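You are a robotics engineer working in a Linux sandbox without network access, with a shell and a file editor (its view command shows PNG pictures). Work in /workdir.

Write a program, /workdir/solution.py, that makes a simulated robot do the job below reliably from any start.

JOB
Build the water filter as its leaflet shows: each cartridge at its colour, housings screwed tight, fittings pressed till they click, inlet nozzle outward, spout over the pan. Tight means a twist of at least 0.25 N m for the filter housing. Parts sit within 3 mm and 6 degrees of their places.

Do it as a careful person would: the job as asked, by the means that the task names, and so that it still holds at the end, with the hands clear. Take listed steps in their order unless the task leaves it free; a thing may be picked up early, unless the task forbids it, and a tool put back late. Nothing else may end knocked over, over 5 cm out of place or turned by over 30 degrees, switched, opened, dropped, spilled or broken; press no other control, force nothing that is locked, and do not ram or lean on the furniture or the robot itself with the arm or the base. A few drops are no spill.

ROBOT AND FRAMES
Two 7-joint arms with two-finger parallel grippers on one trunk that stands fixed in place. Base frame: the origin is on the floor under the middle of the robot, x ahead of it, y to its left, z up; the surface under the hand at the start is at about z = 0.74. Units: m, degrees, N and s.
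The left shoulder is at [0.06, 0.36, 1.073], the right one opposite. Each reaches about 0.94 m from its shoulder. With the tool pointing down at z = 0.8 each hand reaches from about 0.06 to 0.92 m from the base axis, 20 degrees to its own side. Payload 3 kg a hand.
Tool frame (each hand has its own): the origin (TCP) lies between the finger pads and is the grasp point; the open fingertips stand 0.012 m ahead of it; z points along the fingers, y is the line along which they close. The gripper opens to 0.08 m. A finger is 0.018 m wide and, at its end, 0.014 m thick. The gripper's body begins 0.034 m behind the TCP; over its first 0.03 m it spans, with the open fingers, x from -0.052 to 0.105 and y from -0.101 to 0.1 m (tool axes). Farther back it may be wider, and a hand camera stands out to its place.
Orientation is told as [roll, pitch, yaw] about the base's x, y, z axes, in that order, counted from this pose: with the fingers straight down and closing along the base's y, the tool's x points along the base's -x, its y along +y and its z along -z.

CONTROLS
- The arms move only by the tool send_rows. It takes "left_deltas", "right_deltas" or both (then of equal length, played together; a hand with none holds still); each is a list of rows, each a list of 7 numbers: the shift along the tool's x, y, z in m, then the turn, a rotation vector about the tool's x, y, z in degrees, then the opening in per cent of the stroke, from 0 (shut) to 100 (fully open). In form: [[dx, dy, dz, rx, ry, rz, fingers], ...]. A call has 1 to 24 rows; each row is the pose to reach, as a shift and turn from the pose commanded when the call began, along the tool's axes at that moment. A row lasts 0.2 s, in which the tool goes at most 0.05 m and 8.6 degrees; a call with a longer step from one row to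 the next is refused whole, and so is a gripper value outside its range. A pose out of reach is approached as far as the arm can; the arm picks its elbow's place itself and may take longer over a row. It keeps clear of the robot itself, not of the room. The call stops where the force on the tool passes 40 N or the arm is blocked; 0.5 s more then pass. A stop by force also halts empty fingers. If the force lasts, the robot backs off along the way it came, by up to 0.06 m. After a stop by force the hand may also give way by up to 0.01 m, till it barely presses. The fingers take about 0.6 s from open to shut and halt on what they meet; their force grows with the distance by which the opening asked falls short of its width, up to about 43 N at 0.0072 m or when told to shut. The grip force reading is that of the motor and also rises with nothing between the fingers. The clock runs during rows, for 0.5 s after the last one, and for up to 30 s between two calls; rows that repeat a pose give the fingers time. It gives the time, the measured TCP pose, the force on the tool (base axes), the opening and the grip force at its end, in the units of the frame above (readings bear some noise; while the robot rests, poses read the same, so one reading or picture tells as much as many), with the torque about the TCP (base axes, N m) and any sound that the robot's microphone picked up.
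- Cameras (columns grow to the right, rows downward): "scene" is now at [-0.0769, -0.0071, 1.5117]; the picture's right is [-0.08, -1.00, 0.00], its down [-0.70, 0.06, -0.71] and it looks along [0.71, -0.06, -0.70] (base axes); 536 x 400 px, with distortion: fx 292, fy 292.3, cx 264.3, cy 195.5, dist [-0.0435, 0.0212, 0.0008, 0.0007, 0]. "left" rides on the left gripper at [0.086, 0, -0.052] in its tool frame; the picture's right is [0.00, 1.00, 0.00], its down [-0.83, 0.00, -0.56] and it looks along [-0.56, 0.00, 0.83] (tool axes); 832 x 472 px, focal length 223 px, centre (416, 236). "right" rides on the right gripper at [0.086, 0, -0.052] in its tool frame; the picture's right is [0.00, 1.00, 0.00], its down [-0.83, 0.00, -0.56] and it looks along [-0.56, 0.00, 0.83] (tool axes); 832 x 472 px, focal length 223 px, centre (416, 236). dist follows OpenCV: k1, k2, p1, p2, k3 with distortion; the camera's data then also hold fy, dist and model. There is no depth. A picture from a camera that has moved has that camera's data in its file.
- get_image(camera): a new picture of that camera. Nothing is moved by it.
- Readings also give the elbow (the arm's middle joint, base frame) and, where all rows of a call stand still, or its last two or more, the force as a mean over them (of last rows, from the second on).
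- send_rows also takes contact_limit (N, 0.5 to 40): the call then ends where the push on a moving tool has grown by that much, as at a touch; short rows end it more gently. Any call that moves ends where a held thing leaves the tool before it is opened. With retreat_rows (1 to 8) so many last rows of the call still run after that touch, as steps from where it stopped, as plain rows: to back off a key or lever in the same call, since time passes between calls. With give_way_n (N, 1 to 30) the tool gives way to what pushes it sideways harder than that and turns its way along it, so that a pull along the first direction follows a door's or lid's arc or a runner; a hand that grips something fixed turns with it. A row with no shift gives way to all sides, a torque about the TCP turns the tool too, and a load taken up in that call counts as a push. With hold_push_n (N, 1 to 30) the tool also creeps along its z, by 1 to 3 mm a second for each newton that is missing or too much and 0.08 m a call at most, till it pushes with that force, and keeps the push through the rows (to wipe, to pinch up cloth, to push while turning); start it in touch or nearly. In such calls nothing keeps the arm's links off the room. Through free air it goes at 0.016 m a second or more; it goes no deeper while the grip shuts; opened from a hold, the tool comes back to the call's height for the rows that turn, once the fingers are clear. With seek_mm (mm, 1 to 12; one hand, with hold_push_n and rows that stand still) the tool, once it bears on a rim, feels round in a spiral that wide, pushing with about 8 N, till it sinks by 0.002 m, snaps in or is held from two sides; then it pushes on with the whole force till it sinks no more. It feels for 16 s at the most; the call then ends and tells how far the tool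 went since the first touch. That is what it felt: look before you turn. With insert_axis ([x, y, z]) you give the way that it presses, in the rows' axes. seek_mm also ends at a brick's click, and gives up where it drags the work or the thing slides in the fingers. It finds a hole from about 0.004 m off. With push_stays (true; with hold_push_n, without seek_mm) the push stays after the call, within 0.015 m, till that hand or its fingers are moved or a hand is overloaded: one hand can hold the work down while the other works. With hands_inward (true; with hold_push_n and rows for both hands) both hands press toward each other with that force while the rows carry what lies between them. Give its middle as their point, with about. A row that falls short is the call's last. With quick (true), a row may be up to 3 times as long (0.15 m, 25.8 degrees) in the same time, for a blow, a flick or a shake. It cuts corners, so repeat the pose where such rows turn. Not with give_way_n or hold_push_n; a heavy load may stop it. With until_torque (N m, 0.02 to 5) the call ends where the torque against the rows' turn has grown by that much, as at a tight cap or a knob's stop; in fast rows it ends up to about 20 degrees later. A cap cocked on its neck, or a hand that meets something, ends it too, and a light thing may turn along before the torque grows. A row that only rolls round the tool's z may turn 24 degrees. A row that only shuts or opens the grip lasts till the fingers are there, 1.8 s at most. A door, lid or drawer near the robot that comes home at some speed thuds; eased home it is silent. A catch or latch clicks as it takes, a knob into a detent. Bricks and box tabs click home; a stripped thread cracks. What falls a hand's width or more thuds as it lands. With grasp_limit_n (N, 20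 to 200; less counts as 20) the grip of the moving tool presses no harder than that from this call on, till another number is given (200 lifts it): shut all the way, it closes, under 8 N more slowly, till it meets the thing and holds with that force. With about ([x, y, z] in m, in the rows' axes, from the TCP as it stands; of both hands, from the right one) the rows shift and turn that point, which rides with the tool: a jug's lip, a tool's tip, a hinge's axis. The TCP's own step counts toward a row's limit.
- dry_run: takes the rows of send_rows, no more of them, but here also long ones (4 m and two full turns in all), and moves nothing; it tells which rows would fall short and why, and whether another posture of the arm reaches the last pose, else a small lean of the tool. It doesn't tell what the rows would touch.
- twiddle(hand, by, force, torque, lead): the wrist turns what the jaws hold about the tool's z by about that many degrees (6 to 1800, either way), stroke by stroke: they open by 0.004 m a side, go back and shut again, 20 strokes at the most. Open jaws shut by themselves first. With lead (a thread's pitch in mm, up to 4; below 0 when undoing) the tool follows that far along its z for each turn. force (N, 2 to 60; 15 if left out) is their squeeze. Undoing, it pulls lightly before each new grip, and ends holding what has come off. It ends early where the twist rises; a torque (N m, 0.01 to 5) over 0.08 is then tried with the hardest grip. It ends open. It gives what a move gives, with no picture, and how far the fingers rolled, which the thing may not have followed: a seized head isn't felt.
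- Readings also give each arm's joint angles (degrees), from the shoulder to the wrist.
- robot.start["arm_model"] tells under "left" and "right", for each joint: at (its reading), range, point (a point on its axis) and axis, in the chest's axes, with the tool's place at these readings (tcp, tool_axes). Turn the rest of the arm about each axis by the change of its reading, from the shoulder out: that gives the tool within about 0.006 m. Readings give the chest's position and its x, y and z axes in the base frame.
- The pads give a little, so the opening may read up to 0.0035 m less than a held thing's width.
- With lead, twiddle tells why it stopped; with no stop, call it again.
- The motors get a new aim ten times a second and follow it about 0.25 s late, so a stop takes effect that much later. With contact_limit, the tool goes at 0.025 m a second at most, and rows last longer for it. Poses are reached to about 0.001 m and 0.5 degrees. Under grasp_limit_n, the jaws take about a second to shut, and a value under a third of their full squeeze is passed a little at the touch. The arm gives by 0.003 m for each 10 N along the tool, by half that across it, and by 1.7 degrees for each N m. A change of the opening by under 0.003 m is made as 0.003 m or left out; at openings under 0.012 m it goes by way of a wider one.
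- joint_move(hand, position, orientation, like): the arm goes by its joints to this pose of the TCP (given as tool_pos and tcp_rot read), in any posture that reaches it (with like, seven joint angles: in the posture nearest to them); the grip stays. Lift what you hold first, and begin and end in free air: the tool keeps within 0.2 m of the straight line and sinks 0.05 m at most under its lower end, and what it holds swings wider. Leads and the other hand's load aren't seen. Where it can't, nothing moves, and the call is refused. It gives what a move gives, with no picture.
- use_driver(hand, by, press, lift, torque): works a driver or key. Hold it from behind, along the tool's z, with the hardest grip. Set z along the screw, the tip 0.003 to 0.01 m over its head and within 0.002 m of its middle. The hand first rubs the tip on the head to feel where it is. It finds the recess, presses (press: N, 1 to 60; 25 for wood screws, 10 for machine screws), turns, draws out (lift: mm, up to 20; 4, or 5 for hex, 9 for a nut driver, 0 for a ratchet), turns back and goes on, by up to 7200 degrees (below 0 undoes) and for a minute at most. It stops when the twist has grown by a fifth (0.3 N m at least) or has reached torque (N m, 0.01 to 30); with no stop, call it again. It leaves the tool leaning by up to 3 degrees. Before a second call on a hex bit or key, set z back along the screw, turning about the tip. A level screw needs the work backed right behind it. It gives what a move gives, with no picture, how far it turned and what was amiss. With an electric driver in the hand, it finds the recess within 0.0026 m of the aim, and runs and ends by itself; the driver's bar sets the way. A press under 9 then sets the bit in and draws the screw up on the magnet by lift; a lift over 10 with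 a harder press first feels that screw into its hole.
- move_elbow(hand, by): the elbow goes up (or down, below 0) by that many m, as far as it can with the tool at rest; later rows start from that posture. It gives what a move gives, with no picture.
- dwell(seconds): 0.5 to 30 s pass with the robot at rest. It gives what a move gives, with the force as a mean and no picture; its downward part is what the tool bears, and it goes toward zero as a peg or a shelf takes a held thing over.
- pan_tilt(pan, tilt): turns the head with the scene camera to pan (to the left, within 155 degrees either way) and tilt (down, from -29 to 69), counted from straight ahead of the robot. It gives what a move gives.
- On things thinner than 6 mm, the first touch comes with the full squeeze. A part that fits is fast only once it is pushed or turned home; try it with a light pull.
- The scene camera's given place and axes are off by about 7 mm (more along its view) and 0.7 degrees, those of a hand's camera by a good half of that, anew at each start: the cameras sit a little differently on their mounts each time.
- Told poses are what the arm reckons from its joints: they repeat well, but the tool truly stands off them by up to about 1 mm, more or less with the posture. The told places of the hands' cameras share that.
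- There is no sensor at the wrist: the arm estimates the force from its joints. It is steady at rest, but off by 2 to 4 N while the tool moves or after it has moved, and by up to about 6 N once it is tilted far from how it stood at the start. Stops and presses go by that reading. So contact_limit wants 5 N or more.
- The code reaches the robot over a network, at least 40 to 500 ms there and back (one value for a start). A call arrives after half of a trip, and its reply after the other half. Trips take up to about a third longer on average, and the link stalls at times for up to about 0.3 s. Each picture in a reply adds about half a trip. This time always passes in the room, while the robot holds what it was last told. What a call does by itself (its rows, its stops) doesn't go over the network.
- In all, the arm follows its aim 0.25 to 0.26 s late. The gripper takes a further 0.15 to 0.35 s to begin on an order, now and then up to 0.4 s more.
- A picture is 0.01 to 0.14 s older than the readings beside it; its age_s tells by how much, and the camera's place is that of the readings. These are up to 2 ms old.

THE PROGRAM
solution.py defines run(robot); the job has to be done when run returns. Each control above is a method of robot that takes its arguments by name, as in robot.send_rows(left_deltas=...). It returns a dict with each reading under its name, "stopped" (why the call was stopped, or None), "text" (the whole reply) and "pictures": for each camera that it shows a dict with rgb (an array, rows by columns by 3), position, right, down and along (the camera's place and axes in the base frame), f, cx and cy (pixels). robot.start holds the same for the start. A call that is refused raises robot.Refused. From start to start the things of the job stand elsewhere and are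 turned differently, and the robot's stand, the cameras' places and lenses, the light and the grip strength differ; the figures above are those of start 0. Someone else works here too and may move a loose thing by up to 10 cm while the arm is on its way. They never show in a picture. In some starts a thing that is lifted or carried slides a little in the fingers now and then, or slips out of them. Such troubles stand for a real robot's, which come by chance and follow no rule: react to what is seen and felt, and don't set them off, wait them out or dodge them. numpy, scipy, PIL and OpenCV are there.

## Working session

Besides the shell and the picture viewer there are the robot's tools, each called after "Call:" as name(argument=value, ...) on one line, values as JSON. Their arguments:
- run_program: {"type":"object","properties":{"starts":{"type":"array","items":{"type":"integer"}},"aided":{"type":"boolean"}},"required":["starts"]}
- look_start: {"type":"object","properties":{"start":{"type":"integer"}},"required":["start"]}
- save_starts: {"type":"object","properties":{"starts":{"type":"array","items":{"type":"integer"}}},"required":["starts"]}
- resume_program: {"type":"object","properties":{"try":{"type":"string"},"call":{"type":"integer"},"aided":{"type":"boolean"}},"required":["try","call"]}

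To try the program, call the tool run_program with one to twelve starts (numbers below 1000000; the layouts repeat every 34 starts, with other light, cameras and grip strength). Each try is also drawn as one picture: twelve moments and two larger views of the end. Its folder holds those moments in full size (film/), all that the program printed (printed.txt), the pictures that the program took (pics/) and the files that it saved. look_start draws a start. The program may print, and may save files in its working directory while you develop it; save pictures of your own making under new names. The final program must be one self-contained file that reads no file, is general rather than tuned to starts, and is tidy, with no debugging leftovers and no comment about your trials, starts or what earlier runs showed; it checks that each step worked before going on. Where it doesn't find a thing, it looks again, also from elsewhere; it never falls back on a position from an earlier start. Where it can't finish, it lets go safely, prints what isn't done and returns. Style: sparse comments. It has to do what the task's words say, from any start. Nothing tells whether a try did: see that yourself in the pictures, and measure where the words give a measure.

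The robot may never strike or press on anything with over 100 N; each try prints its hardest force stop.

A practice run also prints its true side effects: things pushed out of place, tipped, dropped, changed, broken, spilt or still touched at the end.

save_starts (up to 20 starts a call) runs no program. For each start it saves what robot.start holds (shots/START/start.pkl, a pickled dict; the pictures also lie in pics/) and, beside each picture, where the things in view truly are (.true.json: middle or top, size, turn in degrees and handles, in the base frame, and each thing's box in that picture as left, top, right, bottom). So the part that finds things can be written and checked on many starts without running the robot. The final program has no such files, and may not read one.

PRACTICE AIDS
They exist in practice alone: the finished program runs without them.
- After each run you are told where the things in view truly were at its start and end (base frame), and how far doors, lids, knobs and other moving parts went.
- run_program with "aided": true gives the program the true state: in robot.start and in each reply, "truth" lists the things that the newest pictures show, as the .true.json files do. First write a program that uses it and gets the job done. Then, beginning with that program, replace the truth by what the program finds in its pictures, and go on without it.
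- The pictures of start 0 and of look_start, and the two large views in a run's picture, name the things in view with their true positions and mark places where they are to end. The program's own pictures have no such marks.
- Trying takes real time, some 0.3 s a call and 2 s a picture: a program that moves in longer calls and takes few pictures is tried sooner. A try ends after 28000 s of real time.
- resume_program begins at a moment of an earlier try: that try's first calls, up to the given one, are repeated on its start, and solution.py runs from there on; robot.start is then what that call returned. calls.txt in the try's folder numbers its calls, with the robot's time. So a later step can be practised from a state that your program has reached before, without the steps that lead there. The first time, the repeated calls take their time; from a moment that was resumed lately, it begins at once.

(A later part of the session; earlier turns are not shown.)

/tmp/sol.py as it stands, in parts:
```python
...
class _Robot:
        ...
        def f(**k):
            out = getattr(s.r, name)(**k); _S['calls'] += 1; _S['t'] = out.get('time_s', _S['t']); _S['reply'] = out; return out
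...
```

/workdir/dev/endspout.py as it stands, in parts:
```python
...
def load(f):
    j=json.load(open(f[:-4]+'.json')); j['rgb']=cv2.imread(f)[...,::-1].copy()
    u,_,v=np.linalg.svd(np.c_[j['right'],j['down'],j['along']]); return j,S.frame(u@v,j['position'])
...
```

View /workdir/runs/048_start262/film.png

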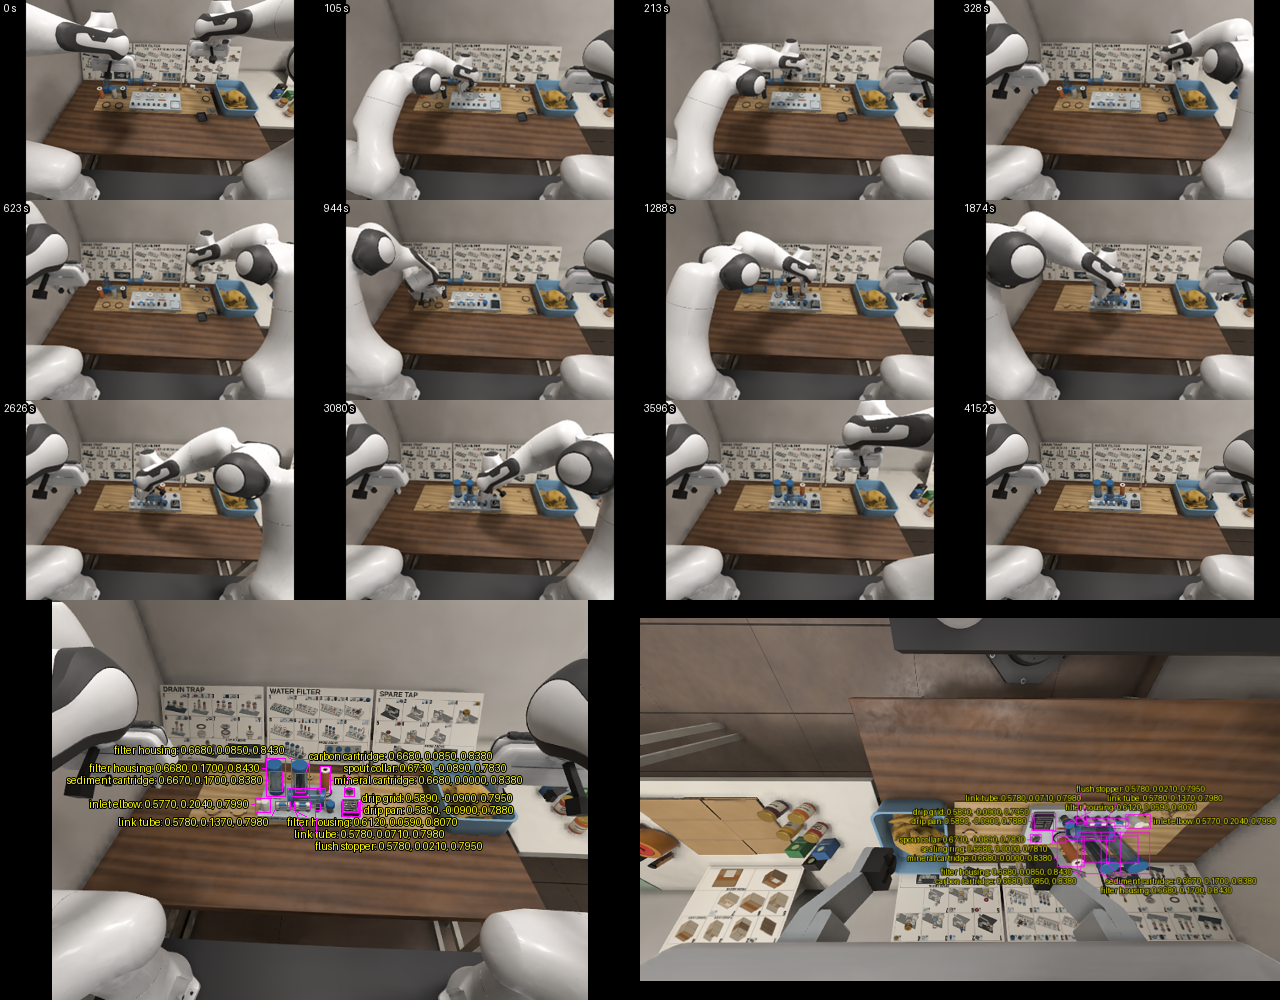

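```bash
cd /workdir; python - <<'E'
import cv2, numpy as np, json
d='runs/048_start262/pics/'
ts=[]
for n in (1069,1072,1075,1078,1083,1090,1095,1100,1105,1109,1114,1119):
    im=cv2.imread(f'{d}{n}_left.png')[:,96:736]; im=cv2.resize(im,(480,354),interpolation=cv2.INTER_AREA)
    j=json.load(open(f'{d}{n}_left.json'))
    cv2.putText(im,f"{n} {j['position']}",(4,16),0,.5,(0,255,255),1); ts.append(im)
cv2.imwrite('dev/o.png',np.vstack([np.hstack(ts[k:k+4]) for k in (0,4,8)]))
E
sed -n 1000,1075p runs/048_start262/calls.txt | awk '{printf "%s:%s:%s ", $1,$2,substr($4,1,5)}'
```

```text
1000:1682.5:twidd 1001:1683.7:send_ 1002:1684.7:send_ 1003:1685.7:dwell 1004:1685.8:get_i 1005:1687.6:joint 1006:1688.7:dwell 1007:1688.7:get_i 1008:1720.4:joint 1009:1721.5:dwell 1010:1721.5:get_i 1011:1723.3:joint 1012:1724.3:dwell 1013:1724.4:get_i 1014:1727.1:joint 1015:1728.1:dwell 1016:1728.2:get_i 1017:1730.5:send_ 1018:1732.6:joint 1019:1733.8:send_ 1020:1734.8:dwell 1021:1734.9:get_i 1022:1737.2:send_ 1023:1768.2:send_ 1024:1770.1:joint 1025:1771.3:send_ 1026:1772.3:dwell 1027:1772.4:get_i 1028:1774.3:send_ 1029:1776.0:joint 1030:1777.0:send_ 1031:1778.0:dwell 1032:1778.1:get_i 1033:1779.8:send_ 1034:1781.7:joint 1035:1782.9:send_ 1036:1784.0:dwell 1037:1784.0:get_i 1038:1785.5:send_ 1039:1787.2:joint 1040:1788.2:send_ 1041:1789.2:dwell 1042:1789.3:get_i 1043:1791.5:send_ 1044:1822.8:joint 1045:1823.9:dwell 1046:1823.9:get_i 1047:1825.7:send_ 1048:1827.5:joint 1049:1828.4:send_ 1050:1829.5:dwell 1051:1829.5:get_i 1052:1831.2:send_ 1053:1833.1:joint 1054:1834.2:send_ 1055:1835.3:dwell 1056:1835.3:get_i 1057:1836.7:send_ 1058:1838.5:joint 1059:1839.5:send_ 1060:1840.5:dwell 1061:1840.6:get_i 1062:1842.6:send_ 1063:1873.9:joint 1064:1874.9:dwell 1065:1875.0:get_i 1066:1876.9:send_ 1067:1878.6:joint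 1068:1879.6:send_ 1069:1880.6:dwell 1070:1880.7:get_i 1071:1882.4:send_ 1072:1884.3:joint 1073:1885.5:send_ 1074:1886.5:dwell 1075:1886.6:get_i 
```

View /workdir/dev/o.png

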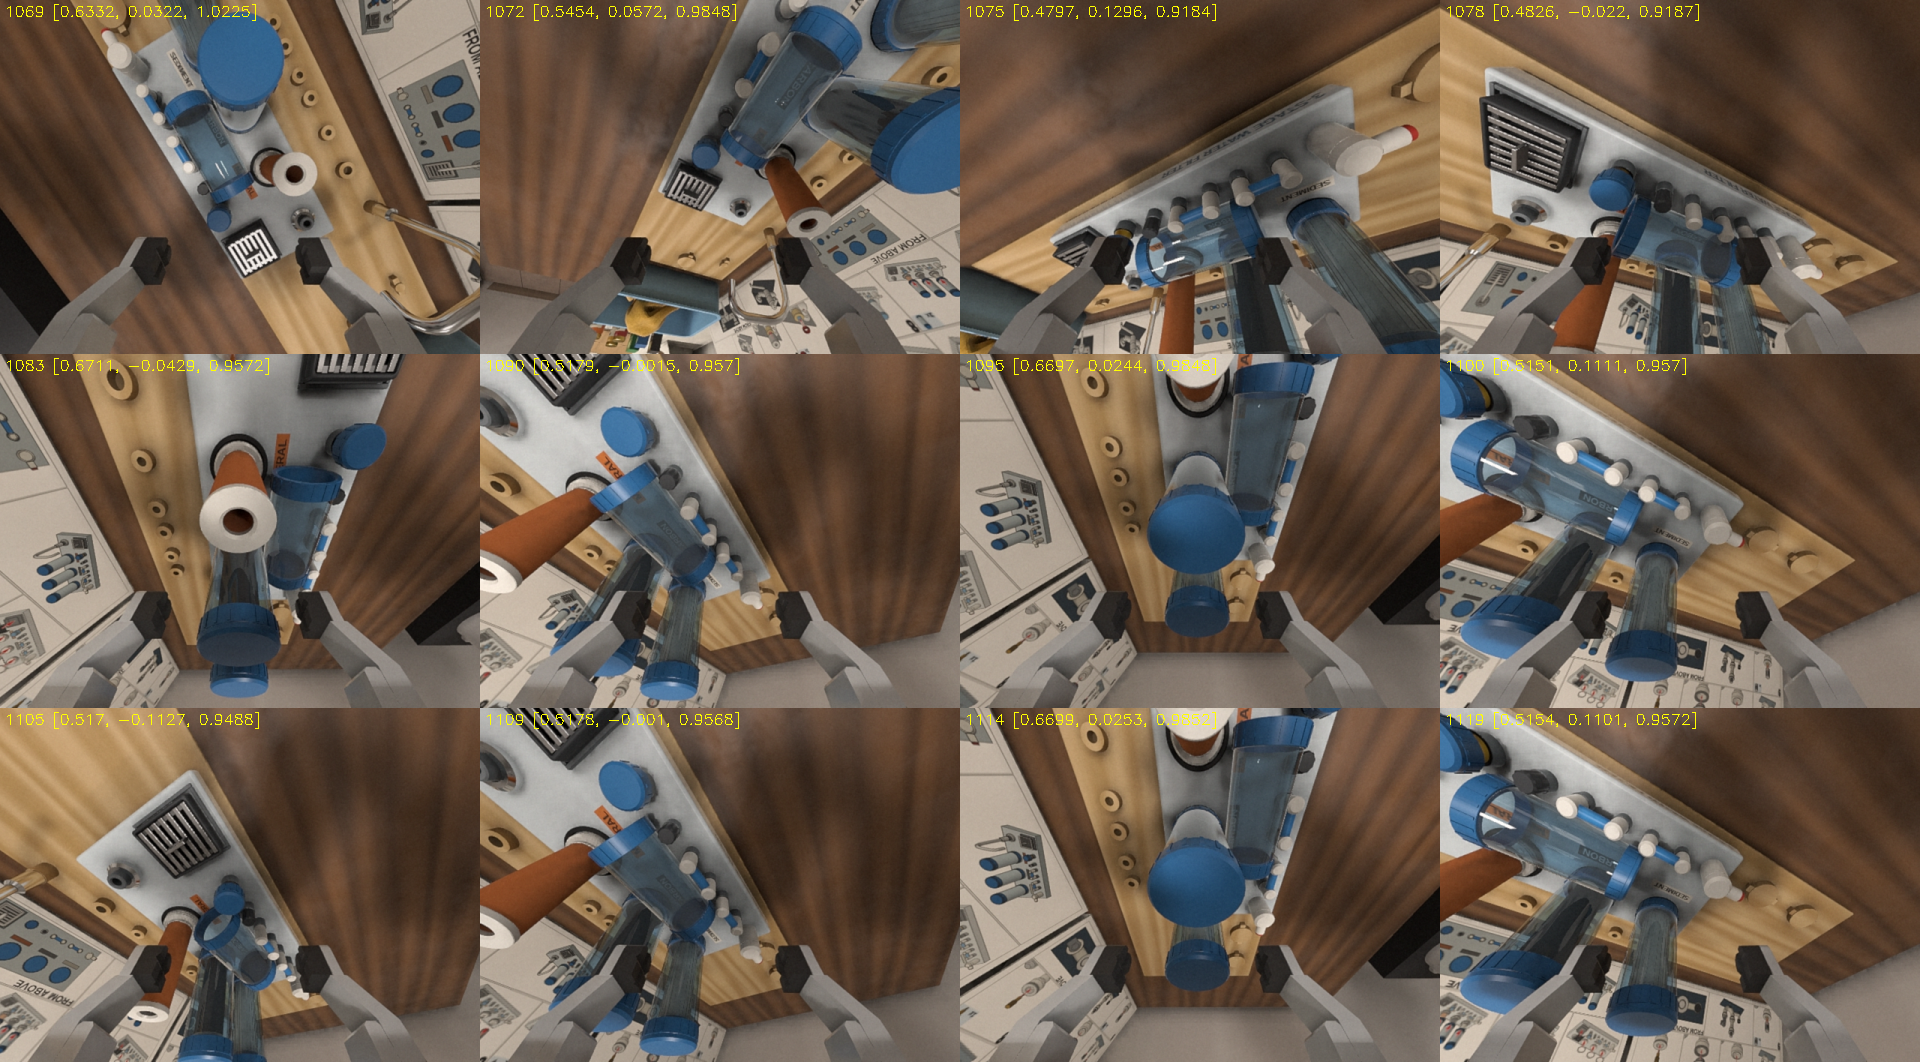

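```bash
cd /workdir; cat src/f_plan.py
```

```text
# Choosing where to look from, and how to take a part so that it can be put where it has to go.


def viewpoints(arm, centre, size, screens, obstacles, others):
    """Tool poses from which the camera sees a thing past the screens, and not as the other eyes do; with costs."""
    sides = [Z] + [(turn(Z, a) @ turn(Y, t))[:3, 2] for t in (20, 38, 55) for a in range(0, 360, 30)]
    eyes = np.array([centre + side * (0.115 + size) * k for side in sides for k in (1, 1.3, 1.7, 2.2)])
    probes = centre + DIRECTIONS[:100:5] * size * 0.6
    probes = probes[distance(screens, probes) > 0] if (distance(screens, probes) > 0).any() else probes
    costs = 6 * (cast(screens, eyes[:, None], probes - eyes[:, None]) < 0.98).mean(1) + 2 * np.log(norm(eyes - centre))
    for other in others:
        costs += 3 * np.clip(1 - angle(eyes - centre, other - centre) / 55, 0, 1)
    turns = np.array([turn(Z, yaw) @ turn(Y, pitch) @ DOWN for yaw in range(0, 360, 30) for pitch in (0, 28)])
    tools = (shift(eyes)[:, None] @ turns @ shift(-place(arm.mount))).reshape(-1, 4, 4)
    costs = np.repeat(costs, len(turns)) + 0.3 * (1 + tools[:, 2, 2] > 0.01)
    local = apply(inverse(tools), probes)
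    q = apply(inverse(arm.mount), local)
    hidden = cast(fingers(arm.gap) + PALM[:2], place(arm.mount), local - place(arm.mount)) < 1
    costs += 6 * (hidden | (abs(q[..., :2]) > q[..., 2:] * (1.3, 0.8)).any(-1)).mean(1)
    costs += 2 * norm(place(tools) - place(arm.pose)) + 0.35 * norm(rotvec(tools @ inverse(arm.pose)))
    best = np.argsort(costs)[:1200]
    best = best[arm.clearance(tools[best], obstacles) > 0.018]
    return tools[best], costs[best]


def comfort(rise):
    """The cost of a tool's lean, from how much its fingers point up: none straight down, and infinite from below."""
    lean = np.degrees(np.arccos(np.clip(-rise, -1, 1)))
    return np.where(lean < 100, (lean / 60) ** 2 + np.maximum(lean - 90, 0), np.inf)


def pad_depth(points):
    """How far points in the tool's frame lie inside the edges of the pads."""
    return np.minimum(0.009 - abs(points[..., 0]), np.minimum(points[..., 2] + 0.006, 0.012 - points[..., 2]))


def holds(grips, pose, lean, step):
    """Families of tool poses, in a part's frame, that put the pads on its grips and differ in place; with costs."""
    up = pose[2, :3]
    level = unit(np.cross(Z, up) + 1e-6 * X)
    for line, width, axis in grips:
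        across = [axis, -axis] if axis is not None else turn(Z, np.arange(0, 360, step))[:, :3, :3] @ level
        length, along = norm(line[1] - line[0]), unit(line[1] - line[0])
        points = np.linspace(*line, int(length / 0.001) + 1)
        places = line.mean(0) + along * np.linspace(-1, 1, 23 if length > 0.005 else 29)[:, None] * (length / 2 + 0.012)
        for y in (y for y in across if abs(up @ y) < 0.6):
            aside = np.cross(y, along)
            tcps = (places[:, None] + aside * np.arange(-0.01, 0.011, 0.002)[:, None]).reshape(-1, 3)
            for R in turn(y, np.arange(0, 360, 15 if abs(up[2]) > 0.8 else 7.5))[:, :3, :3] @ np.c_[aside, y, along]:
                if -up @ R[:, 2] > np.cos(np.radians(lean)):
                    depth = pad_depth((points - tcps[:, None]) @ R)
                    span = np.clip(depth / 0.002, 0, 1).sum(1) * 0.001
                    costs = 2 * np.clip(1 - span / min(length + 0.001, 0.013), 0, 1) + 2 * abs(up @ y)
                    costs += 2 * np.clip(1 - depth.max(1) / 0.007, 0, 1) ** 2 + 20 * abs((tcps - line[0]) @ aside)
                    costs += 15 * norm(np.cross(tcps, up)) + 15 * np.maximum(tcps @ up, 0)
                    costs += np.clip(1 - pad_depth((points - up * 0.004 - tcps[:, None]) @ R).max(1) / 0.004, 0, 1.5)
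                    needed = min(0.0045, length / 2) if length > 0.005 else 0
                    fit = (depth.max(1) > min(0.0022, length / 5)) & (span > needed)
                    if fit.any():
                        yield frame(R, tcps[fit]), costs[fit], width, line.mean(0)


def room_cost(room):
    cost = 1.5 * np.clip(1 - room / 0.003, 0, 1) ** 2 + 0.4 * np.clip(1 - room / 0.008, 0, 1)
    return np.where(room > 0.0003, cost, np.inf)


def backed(tools, way):
    """Tool poses drawn back in the plane of the pads: along the fingers where those point down, else upward."""
    closing, back = tools[..., :3, 1], -tools[..., :3, 2]
    upward = unit(Z - closing * closing[..., 2:])
    share = np.clip((45 - angle(back, upward)) / 15, 0, 1)[..., None]
    return shift(unit(share * back + (1 - share) * upward) * np.asarray(way)[..., None]) @ tools


def way_in(tools, gaps, obstacles, heights=(0, 0.007, 0.018, 0.035, 0.06)):
    """The least room round the open hand on its way down to each pose."""
    room = np.full(len(tools), 0.008)
    for height in heights:
        free = room > 0
        room[free] = np.minimum(room[free], hand_clearance(backed(tools[free], height), gaps[free], obstacles, 0.008))
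    return room


def way_off(tools, widths, obstacles, sink=0.0):
    """The least room round the hand where it puts a part: shut and that much deeper, then open on its way up."""
    shut = hand_clearance(lifted(tools, -sink), widths, obstacles, 0.001)
    return np.where(shut > 0.0003, way_in(tools, np.minimum(0.08, widths + 0.007), obstacles), shut)


def leading(groups, costs, count):
    """The cheapest few of each group, by index."""
    order = np.lexsort((costs, groups))
    rank = np.arange(len(order)) - np.searchsorted(groups[order], groups[order])
    return order[(rank < count) & np.isfinite(costs[order])]


class Plan:
    """How to move a part: the tool's pose on it before and after closing, the width, the opening, and its goals."""

    def __init__(self, cost, part, arm, posture, tool, closed, width, gap, goals):
        self.cost, self.part, self.arm, self.posture, self.stage = cost, part, arm, posture, None
        self.tool, self.closed, self.width, self.gap, self.goals = tool, closed, width, gap, goals


class Planner:
    """Plans for one part as it lies now, up to some lean of the tool. Rough ones may take it endwise or askew."""

    def __init__(self, part, obstacles, arms, lean=92, rough=False):
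        self.part, self.obstacles, self.arms, self.costs = part, obstacles, arms, np.zeros(0)
        kind, pose, families = part.kind, part.pose, []
        step = 5 if rough and kind in LARGE else 15
        skews = range(-45, 46, 15) if rough and abs(pose[2, 2]) < 0.8 and kind.radius < 0.04 else (0,)
        for tools, costs, width, middle in holds(kind.grips + kind.tips * rough, pose, lean, step):
            for skew in skews:
                skewed = about(middle, turn(pose[2, :3], skew)) @ tools
                families.append((skewed, tools, costs + abs(skew) / 20, costs * 0 + width))
        if not families:
            return
        middles = np.array([frame(tools[0, :3, :3], place(tools).mean(0)) for tools, *_ in families])
        slack = 0.009 + kind.radius / 3
        likely = PALM_CLOUD.clearance(pose @ middles, obstacles, 1e-4 - slack) > -slack
        families = [family for family, keep in zip(families, likely) if keep] or families[:1]
        tools, closed, costs, widths = (np.concatenate(column) for column in zip(*families))
        family = np.repeat(np.arange(len(families)), [len(f[0]) for f in families])
        costs += 1.5 * np.clip(1 - distance(kind.solids, place(closed @ arms[0].mount)) / 0.05, 0, 1)
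        for failed in part.failed:
            costs += 2.5 * (norm(rotvec(pose @ tools @ inverse(failed))) < 0.3)
        spare = np.max([arm.spare_reach(pose @ tools) for arm in arms], 0)
        costs += np.clip(1 - spare / 0.006, 0, 1)
        k = np.flatnonzero(spare > 0.0005)
        k = k[hand_clearance(pose @ tools[k], widths[k] + 0.005, obstacles, 0.001) > 0.0003]
        k = k[hand_clearance(closed[k], widths[k] + 0.0005, kind.solids, 0.001) > -0.0003]
        k = k[leading(family[k], costs[k] + RANDOM.uniform(0, 0.4, len(k)), 8 if rough else 20)]
        gaps = np.minimum(0.08, widths[k] + np.array([0.024, 0.016, 0.01, 0.006])[:, None])
        totals = np.array([cost + room_cost(way_in(pose @ tools[k], gap, obstacles + moved(pose, kind.solids)))
                           for gap, cost in zip(gaps, (0.1, 0, 0.25, 0.7))])
        costs = totals.min(0) + costs[k] + comfort((pose @ tools[k])[:, 2, 2])
        gaps = gaps[totals.argmin(0), np.arange(len(k))]
        first, strains = k[leading(family[k], costs, 1)], np.full((len(families), len(arms)), np.inf)
        if len(first):
            strains[family[first]] = np.transpose([arm.postures(pose @ tools[first], obstacles)[1] for arm in arms])
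        fit = np.isfinite(costs + strains[family[k]].min(1))
        self.costs, self.gaps, k = costs[fit], gaps[fit], k[fit]
        self.tools, self.closed, self.widths = tools[k], closed[k], widths[k]
        self.family, self.strains = family[k], strains[family[k]]

    def best(self, targets, extra, lean=1.0, sink=0.0):
        """The cheapest plan that brings the part to one of the targets, or None. The lean at the target is weighted."""
        if not len(targets) or not len(self.costs):
            return None
        bounds = self.costs[:, None] + lean * comfort(targets[:, 2, :3] @ self.closed[:, :3, 2].T).T + extra
        bounds[self.lowest(targets) < TABLE] = np.inf
        strains = 0.5 * np.minimum(*[strain[:, None] + arm.crossing(targets)
                                     for arm, strain in zip(self.arms, self.strains.T)])
        hopes = bounds + strains + RANDOM.uniform(0, 0.3, bounds.shape)
        order = np.argsort(hopes, None)[:np.isfinite(hopes).sum()]
        plans, tried = [], set()
        for first in range(0, min(len(order), 20000), 1000):
            k, t = np.unravel_index(order[first:first + 1000], bounds.shape)
            if plans and min(plan.cost for plan in plans) < hopes[k, t].min() + 1.5:
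                break
            room = way_off(targets[t] @ self.closed[k], self.widths[k], self.obstacles, sink)
            costs, pairs = bounds[k, t] + room_cost(room), self.family[k] * len(targets) + t
            fresh = [n for n in leading(pairs, costs, 1) if pairs[n] not in tried]
            best = sorted(fresh, key=(costs + strains[k, t]).__getitem__)[:60]
            tried.update(pairs[best])
            plans += self.reachable(costs[best], k[best], targets[t[best]], (targets, extra)) if best else []
        return min(plans, key=lambda plan: plan.cost, default=None)

    def lowest(self, targets):
        """The height of the hand's lowest corner, for each grip at each target."""
        tips = [np.outer(self.widths / 2 + 0.0175, side) + (x, 0, 0.012) for x in (-0.009, 0.009) for side in (Y, -Y)]
        corners = [apply(self.closed, corner.reshape(-1, 1, 3))[:, 0] for corner in (*tips, *PALM_CORNERS)]
        return functools.reduce(np.minimum, (corner @ targets[:, 2, :3].T for corner in corners)) + targets[:, 2, 3]

    def reachable(self, costs, chosen, targets, goals):
        plans = []
        ends = np.stack([self.part.pose @ self.tools[chosen], targets @ self.closed[chosen]], 1).reshape(-1, 4, 4)
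        for arm in self.arms:
            q, strain = arm.postures(ends, self.obstacles)
            above = arm.converge(backed(ends, 0.04), q).reshape(-1, 2, 7)
            totals = costs + 0.5 * strain.reshape(-1, 2).sum(1) + 0.15 * np.ptp(above, axis=1).max(1)
            plans += [Plan(total, self.part, arm, postures[0], self.tools[k], self.closed[k], self.widths[k],
                           self.gaps[k], goals)
                      for total, k, postures in zip(totals, chosen, above) if np.isfinite(total)]
        return plans
```

```bash
cd /workdir; python - <<'E'
import cv2, numpy as np, json
d='runs/048_start262/pics/'
ts=[]
for n in (929,939,943,946,950,953,957,963,970,973,982,989,992,998,1002,1011):
    im=cv2.imread(f'{d}{n}_left.png')[:,96:736]; im=cv2.resize(im,(480,354),interpolation=cv2.INTER_AREA)
    j=json.load(open(f'{d}{n}_left.json'))
    cv2.putText(im,f"{n} {j['position']}",(4,16),0,.5,(0,255,255),1); ts.append(im)
cv2.imwrite('dev/o.png',np.vstack([np.hstack(ts[k:k+4]) for k in (0,4,8,12)]))
E
sed -n 868,946p runs/048_start262/calls.txt | awk '{printf "%s:%s:%s ", $1,$2,substr($4,1,5)}'
```

```text
868:1348.8:send_ 869:1349.6:send_ 870:1350.6:dwell 871:1350.7:get_i 872:1352.6:send_ 873:1353.8:send_ 874:1354.9:send_ 875:1355.9:send_ 876:1357.1:send_ 877:1359.9:joint 878:1361.1:send_ 879:1362.2:dwell 880:1362.2:get_i 881:1363.6:send_ 882:1365.5:joint 883:1366.6:dwell 884:1366.6:get_i 885:1369.0:joint 886:1370.0:dwell 887:1370.1:get_i 888:1373.0:send_ 889:1375.5:joint 890:1376.5:dwell 891:1376.6:get_i 892:1378.6:joint 893:1379.7:dwell 894:1379.7:get_i 895:1382.0:joint 896:1383.9:joint 897:1384.9:dwell 898:1385.0:get_i 899:1386.9:send_ 900:1388.8:joint 901:1390.7:joint 902:1391.6:send_ 903:1392.7:dwell 904:1392.8:get_i 905:1413.1:send_ 906:1414.1:send_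 907:1415.4:send_ 908:1417.5:joint 909:1419.5:joint 910:1420.6:dwell 911:1420.7:get_i 912:1423.2:send_ 913:1424.2:dwell 914:1424.3:get_i 915:1425.8:send_ 916:1426.8:send_ 917:1428.1:send_ 918:1429.8:send_ 919:1431.3:send_ 920:1432.3:send_ 921:1433.4:dwell 922:1433.4:get_i 923:1437.6:send_ 924:1439.3:joint 925:1441.3:joint 926:1442.3:send_ 927:1443.0:send_ 928:1444.1:dwell 929:1444.1:get_i 930:1448.5:send_ 931:1449.5:dwell 932:1449.6:get_i 933:1451.0:send_ 934:1454.9:send_ 935:1456.0:send_ 936:1457.3:send_ 937:1458.3:dwell 938:1458.4:get_i 939:1460.0:send_ 940:1462.2:joint 941:1463.2:dwell 942:1463.3:get_i 943:1465.5:send_ 944:1467.0:joint 945:1470.0:send_ 946:1531.5:twidd 
```

View /workdir/dev/o.png

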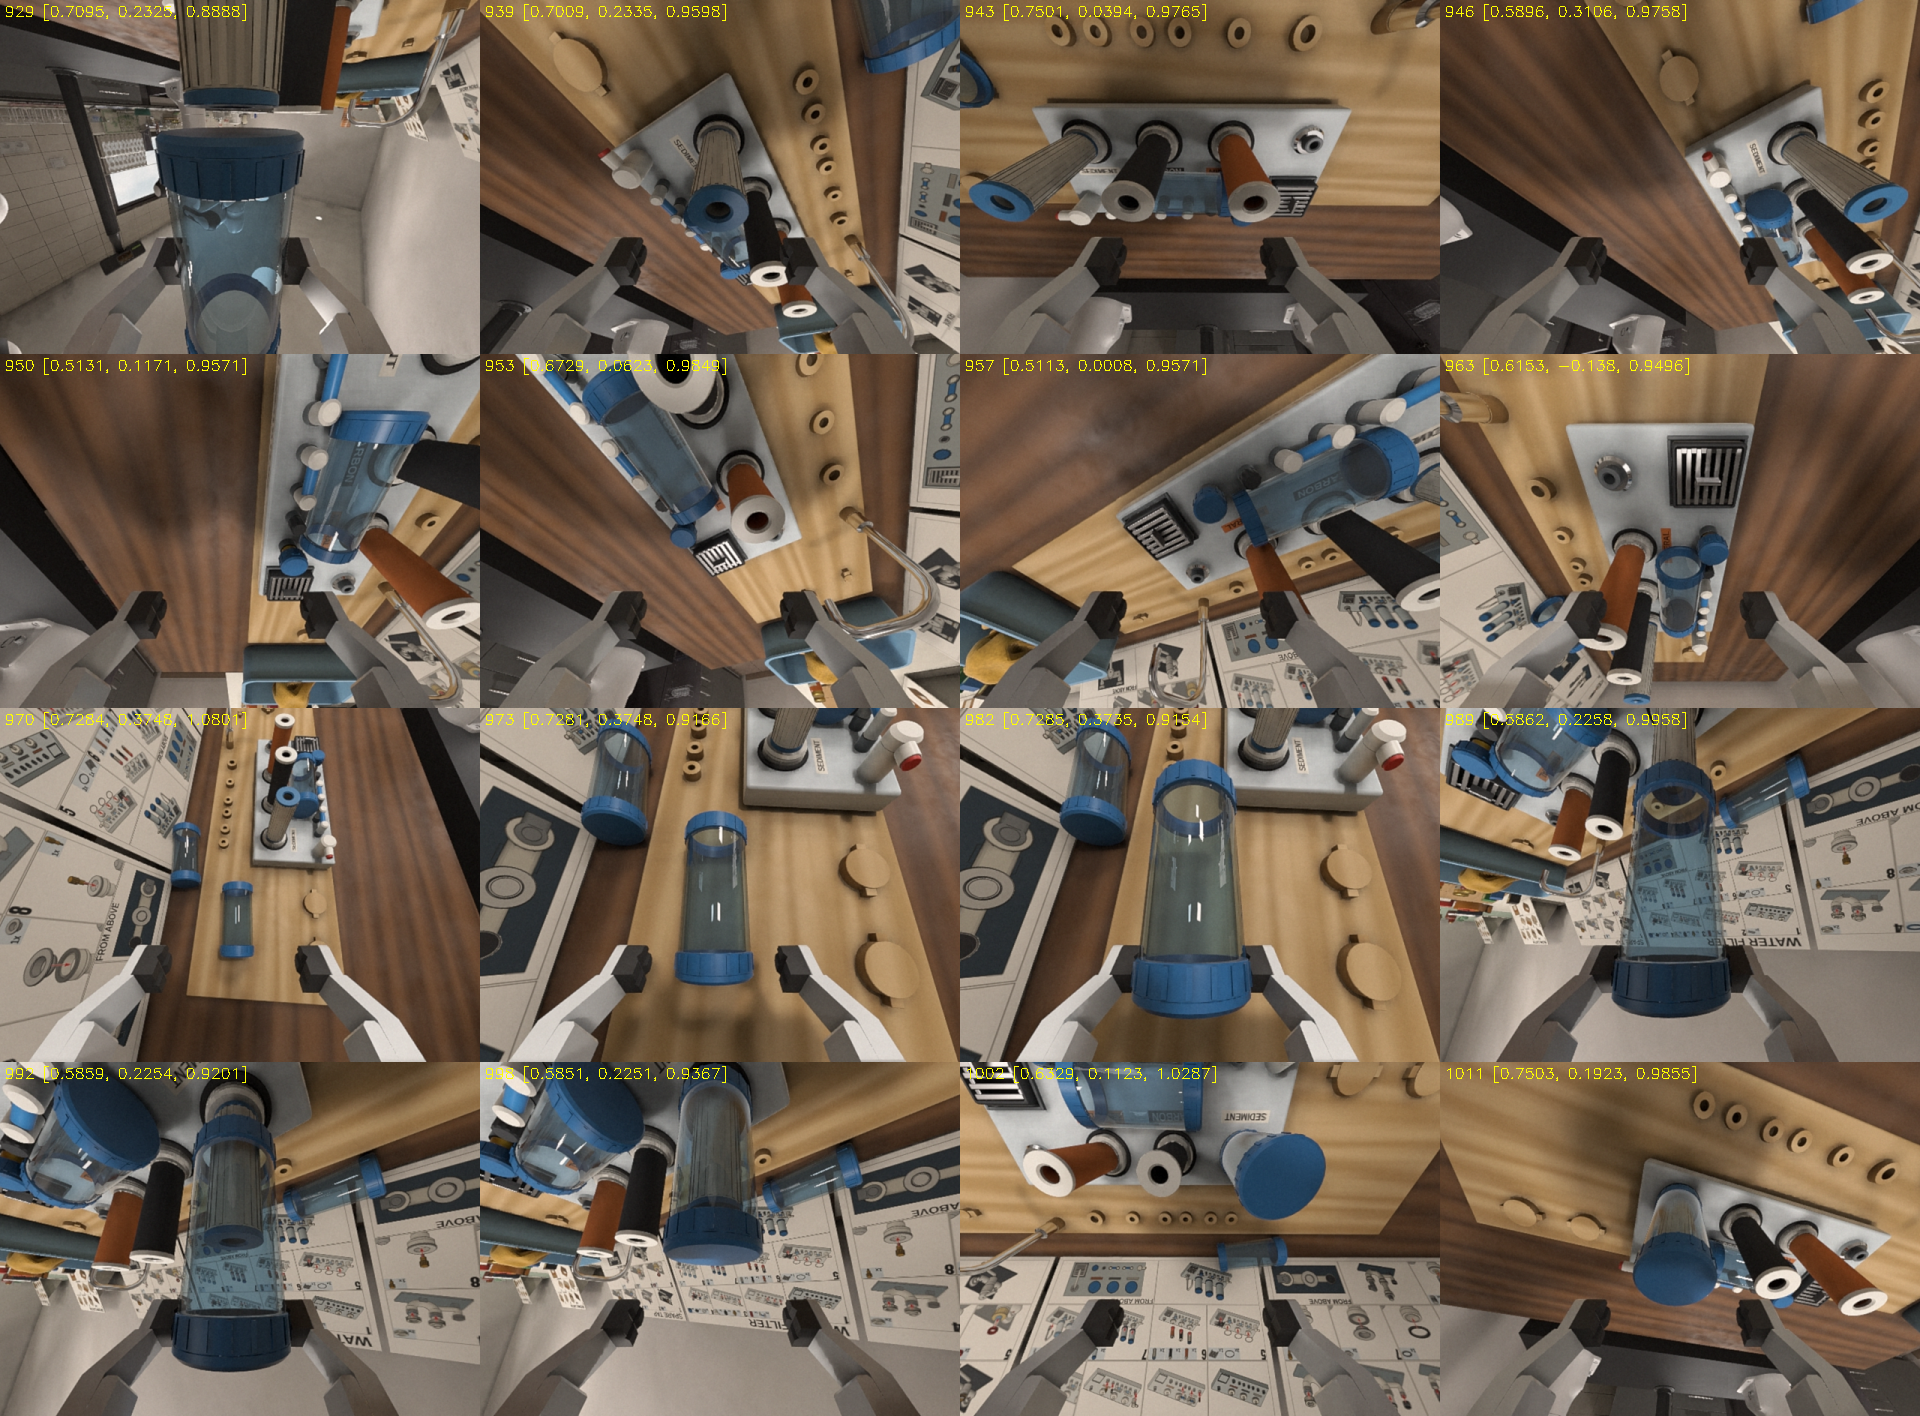

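```bash
cd /workdir; python - <<'E'
import cv2, numpy as np, json
d='runs/048_start262/pics/'
ts=[]
for n in (13,18,22,911,914,922):
    import glob
    fs=sorted(glob.glob(d+'*_left.png'),key=lambda f:abs(int(f.split('/')[-1].split('_')[0])-n)); f=fs[0]
    im=cv2.imread(f)[:,96:736]
    j=json.load(open(f[:-4]+'.json'))
    cv2.putText(im,f"{f.split('/')[-1]} {j['position']}",(4,16),0,.5,(0,255,255),1); ts.append(im)
cv2.imwrite('dev/o.png',np.vstack([np.hstack(ts[k:k+3]) for k in (0,3)]))
E
sed -n 850,880p runs/048_start262/calls.txt | awk '{printf "%s:%s:%s ", $1,$2,substr($4,1,5)}'; echo; sed -n '/c971 t/,/c1010 t/p' runs/046_start258/log.txt | grep -v "joint \|dwell\|audit" | cut -c1-200 | head -50; grep -c "housing has met" runs/0[2-4]*/log.txt | grep -v ":0"
```

```text
850:1321.8:send_ 851:1323.4:joint 852:1324.5:dwell 853:1324.5:get_i 854:1326.7:send_ 855:1327.8:dwell 856:1327.8:get_i 857:1329.7:send_ 858:1330.6:send_ 859:1332.0:send_ 860:1333.8:send_ 861:1335.3:send_ 862:1338.1:send_ 863:1339.1:dwell 864:1339.2:get_i 865:1343.1:send_ 866:1345.5:joint 867:1347.9:joint 868:1348.8:send_ 869:1349.6:send_ 870:1350.6:dwell 871:1350.7:get_i 872:1352.6:send_ 873:1353.8:send_ 874:1354.9:send_ 875:1355.9:send_ 876:1357.1:send_ 877:1359.9:joint 878:1361.1:send_ 879:1362.2:dwell 880:1362.2:get_i 
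== filter housing (40.0 125.0 844.0) [c971 t1699.3 r2203 u441]
DONE filter housing off [-0.6  0.7  0.3] turn 0.5 [c971 t1699.3 r2203 u441]
== filter housing (40.0 40.0 844.0) [c971 t1699.3 r2203 u441]
  plan direct filter housing (216.7 142.3 767.6) tilt 90  none 1.0s
  plan direct filter housing (166.6 358.5 776.6) tilt 90  2.5 l w55+16 lean 37 8.6s
 TAKE direct filter housing 2.5 l w55+16 lean 37 tcp (1.9 0.5 50.7) [c971 t1699.3 r2212 u449]
    c972 1709.0 l send_  p=(48.5 26.5 932.2) F=[-2.0, 1.0, -1.0] gap=71.9 
    c973 1710.4 l send_  p=(48.8 26.6 980.4) F=[-2.0, 1.0, -1.0] gap=71.9 
    c978 1717.8 l send_  p=(106.1 377.2 816.6) F=[-2.0, 0.0, 2.0] gap=71.9 
  LOCATE v[160, 161] filter housing (166.6 358.5 776.6) -> (165.9 359.5 776.6) tilt 90 turn 0.4 q 0.59 e 0.49 f 0.62 s 3.2 lead 0.26
    c981 1720.9 l send_  p=(105.2 377.7 816.7) F=[-1.0, -0.0, 1.0] gap=71.9 
    c982 1722.0 l send_  p=(116.3 374.3 782.5) F=[-2.0, 1.0, 2.0] gap=71.9 
    c983 1723.4 l send_ {'contact_limit': 7} p=(117.1 374.3 778.4) F=[-1.0, -0.0, 2.0] gap=71.9 
    c984 1725.1 l send_  p=(117.0 374.2 778.3) F=[-1.0, -1.0, 2.0] gap=53.5 
    c985 1726.5 l send_ {'contact_limit': 10} p=(117.2 373.9 786.0) F=[-2.0, 1.0, 0.0] gap=53.5 
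    c986 1727.6 l send_  p=(116.9 374.0 817.4) F=[-1.0, 2.0, 0.0] gap=53.5 
  INHAND v162 (-39.5 -0.0 32.4) d [-0.1 -0.  -0. ] r [-0.  0. -0.] #0 q 0.54 e 0.51 f 0.12 s 2.1 lead 1.00
 INSERT filter housing [c988 t1728.7 r2229 u451]
    c989 1733.7 l send_  p=(117.0 374.0 1059.8) F=[-2.0, 1.0, 1.0] gap=53.5 
    c992 1738.7 l send_  p=(38.8 38.5 1009.6) F=[-1.0, 2.0, 1.0] gap=53.5 
  carried to (40.0 40.0 851.5) tilt 0 lean 52 [c992 t1738.7 r2237 u452]
    c993 1739.5 l send_ {'contact_limit': 6} p=(39.2 38.8 1007.3) F=[-2.0, 2.0, 0.0] gap=53.5 
  INHAND v163 (-39.6 -0.0 32.4) d [-5.4  0.   3.9] r [0.1 0.5 0.1] #6 q 0.64 e 0.54 f 0.90 s 1.8 lead 1.00
   register [-0.  -0.5] -0.5 n 328 e 0.64
    c996 1742.6 l send_ {'contact_limit': 6} p=(39.2 38.9 1002.0) F=[-2.0, 3.0, -0.0] gap=53.5 ! ['stopped in row 3 (left hand): touch']
 TROUBLE the filter housing has met something above its seat
 RECOVER filter housing [c996 t1742.6 r2241 u453]
 SET_DOWN  [c996 t1742.6 r2241 u453]
    c997 1744.6 l send_  p=(38.3 39.3 1039.2) F=[-1.0, 2.0, -1.0] gap=53.5 
    c999 1749.1 l send_  p=(-159.9 59.1 871.0) F=[-1.0, 0.0, -1.0] gap=53.5 
  carried to (-160.0 60.0 800.8) tilt 0 lean 52 [c999 t1749.1 r2249 u454]
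    c1000 1754.3 l send_ {'contact_limit': 5} p=(-159.8 59.4 856.1) F=[-1.0, -0.0, -1.0] gap=53.5 ! ['stopped in row 23 (left hand): touch']
   lower 5 N -> -2.5 clicks 0 xy [0.1 0.3]
    c1001 1755.5 l send_  p=(-159.8 59.4 856.0) F=[-1.0, -0.0, -1.0] gap=79.5 
    c1002 1756.8 l send_  p=(-159.9 59.2 901.2) F=[-1.0, 1.0, -0.0] gap=79.5 
    c1007 1763.1 l send_  p=(-156.9 124.4 851.9) F=[-3.0, 0.0, 0.0] gap=79.5 
  LOCATE v[164, 165] filter housing (-160.0 60.3 798.3) -> (-160.7 61.8 800.5) tilt 180 turn 179.9 q 0.78 e 0.68 f 0.86 s 2.3 lead 0.03
    c1010 1766.4 l send_  p=(-157.6 124.3 929.9) F=[-2.0, 0.0, -0.0] gap=79.5 
== filter housing (40.0 40.0 844.0) [c1010 t1766.4 r2260 u455]
runs/046_start258/log.txt:1
```

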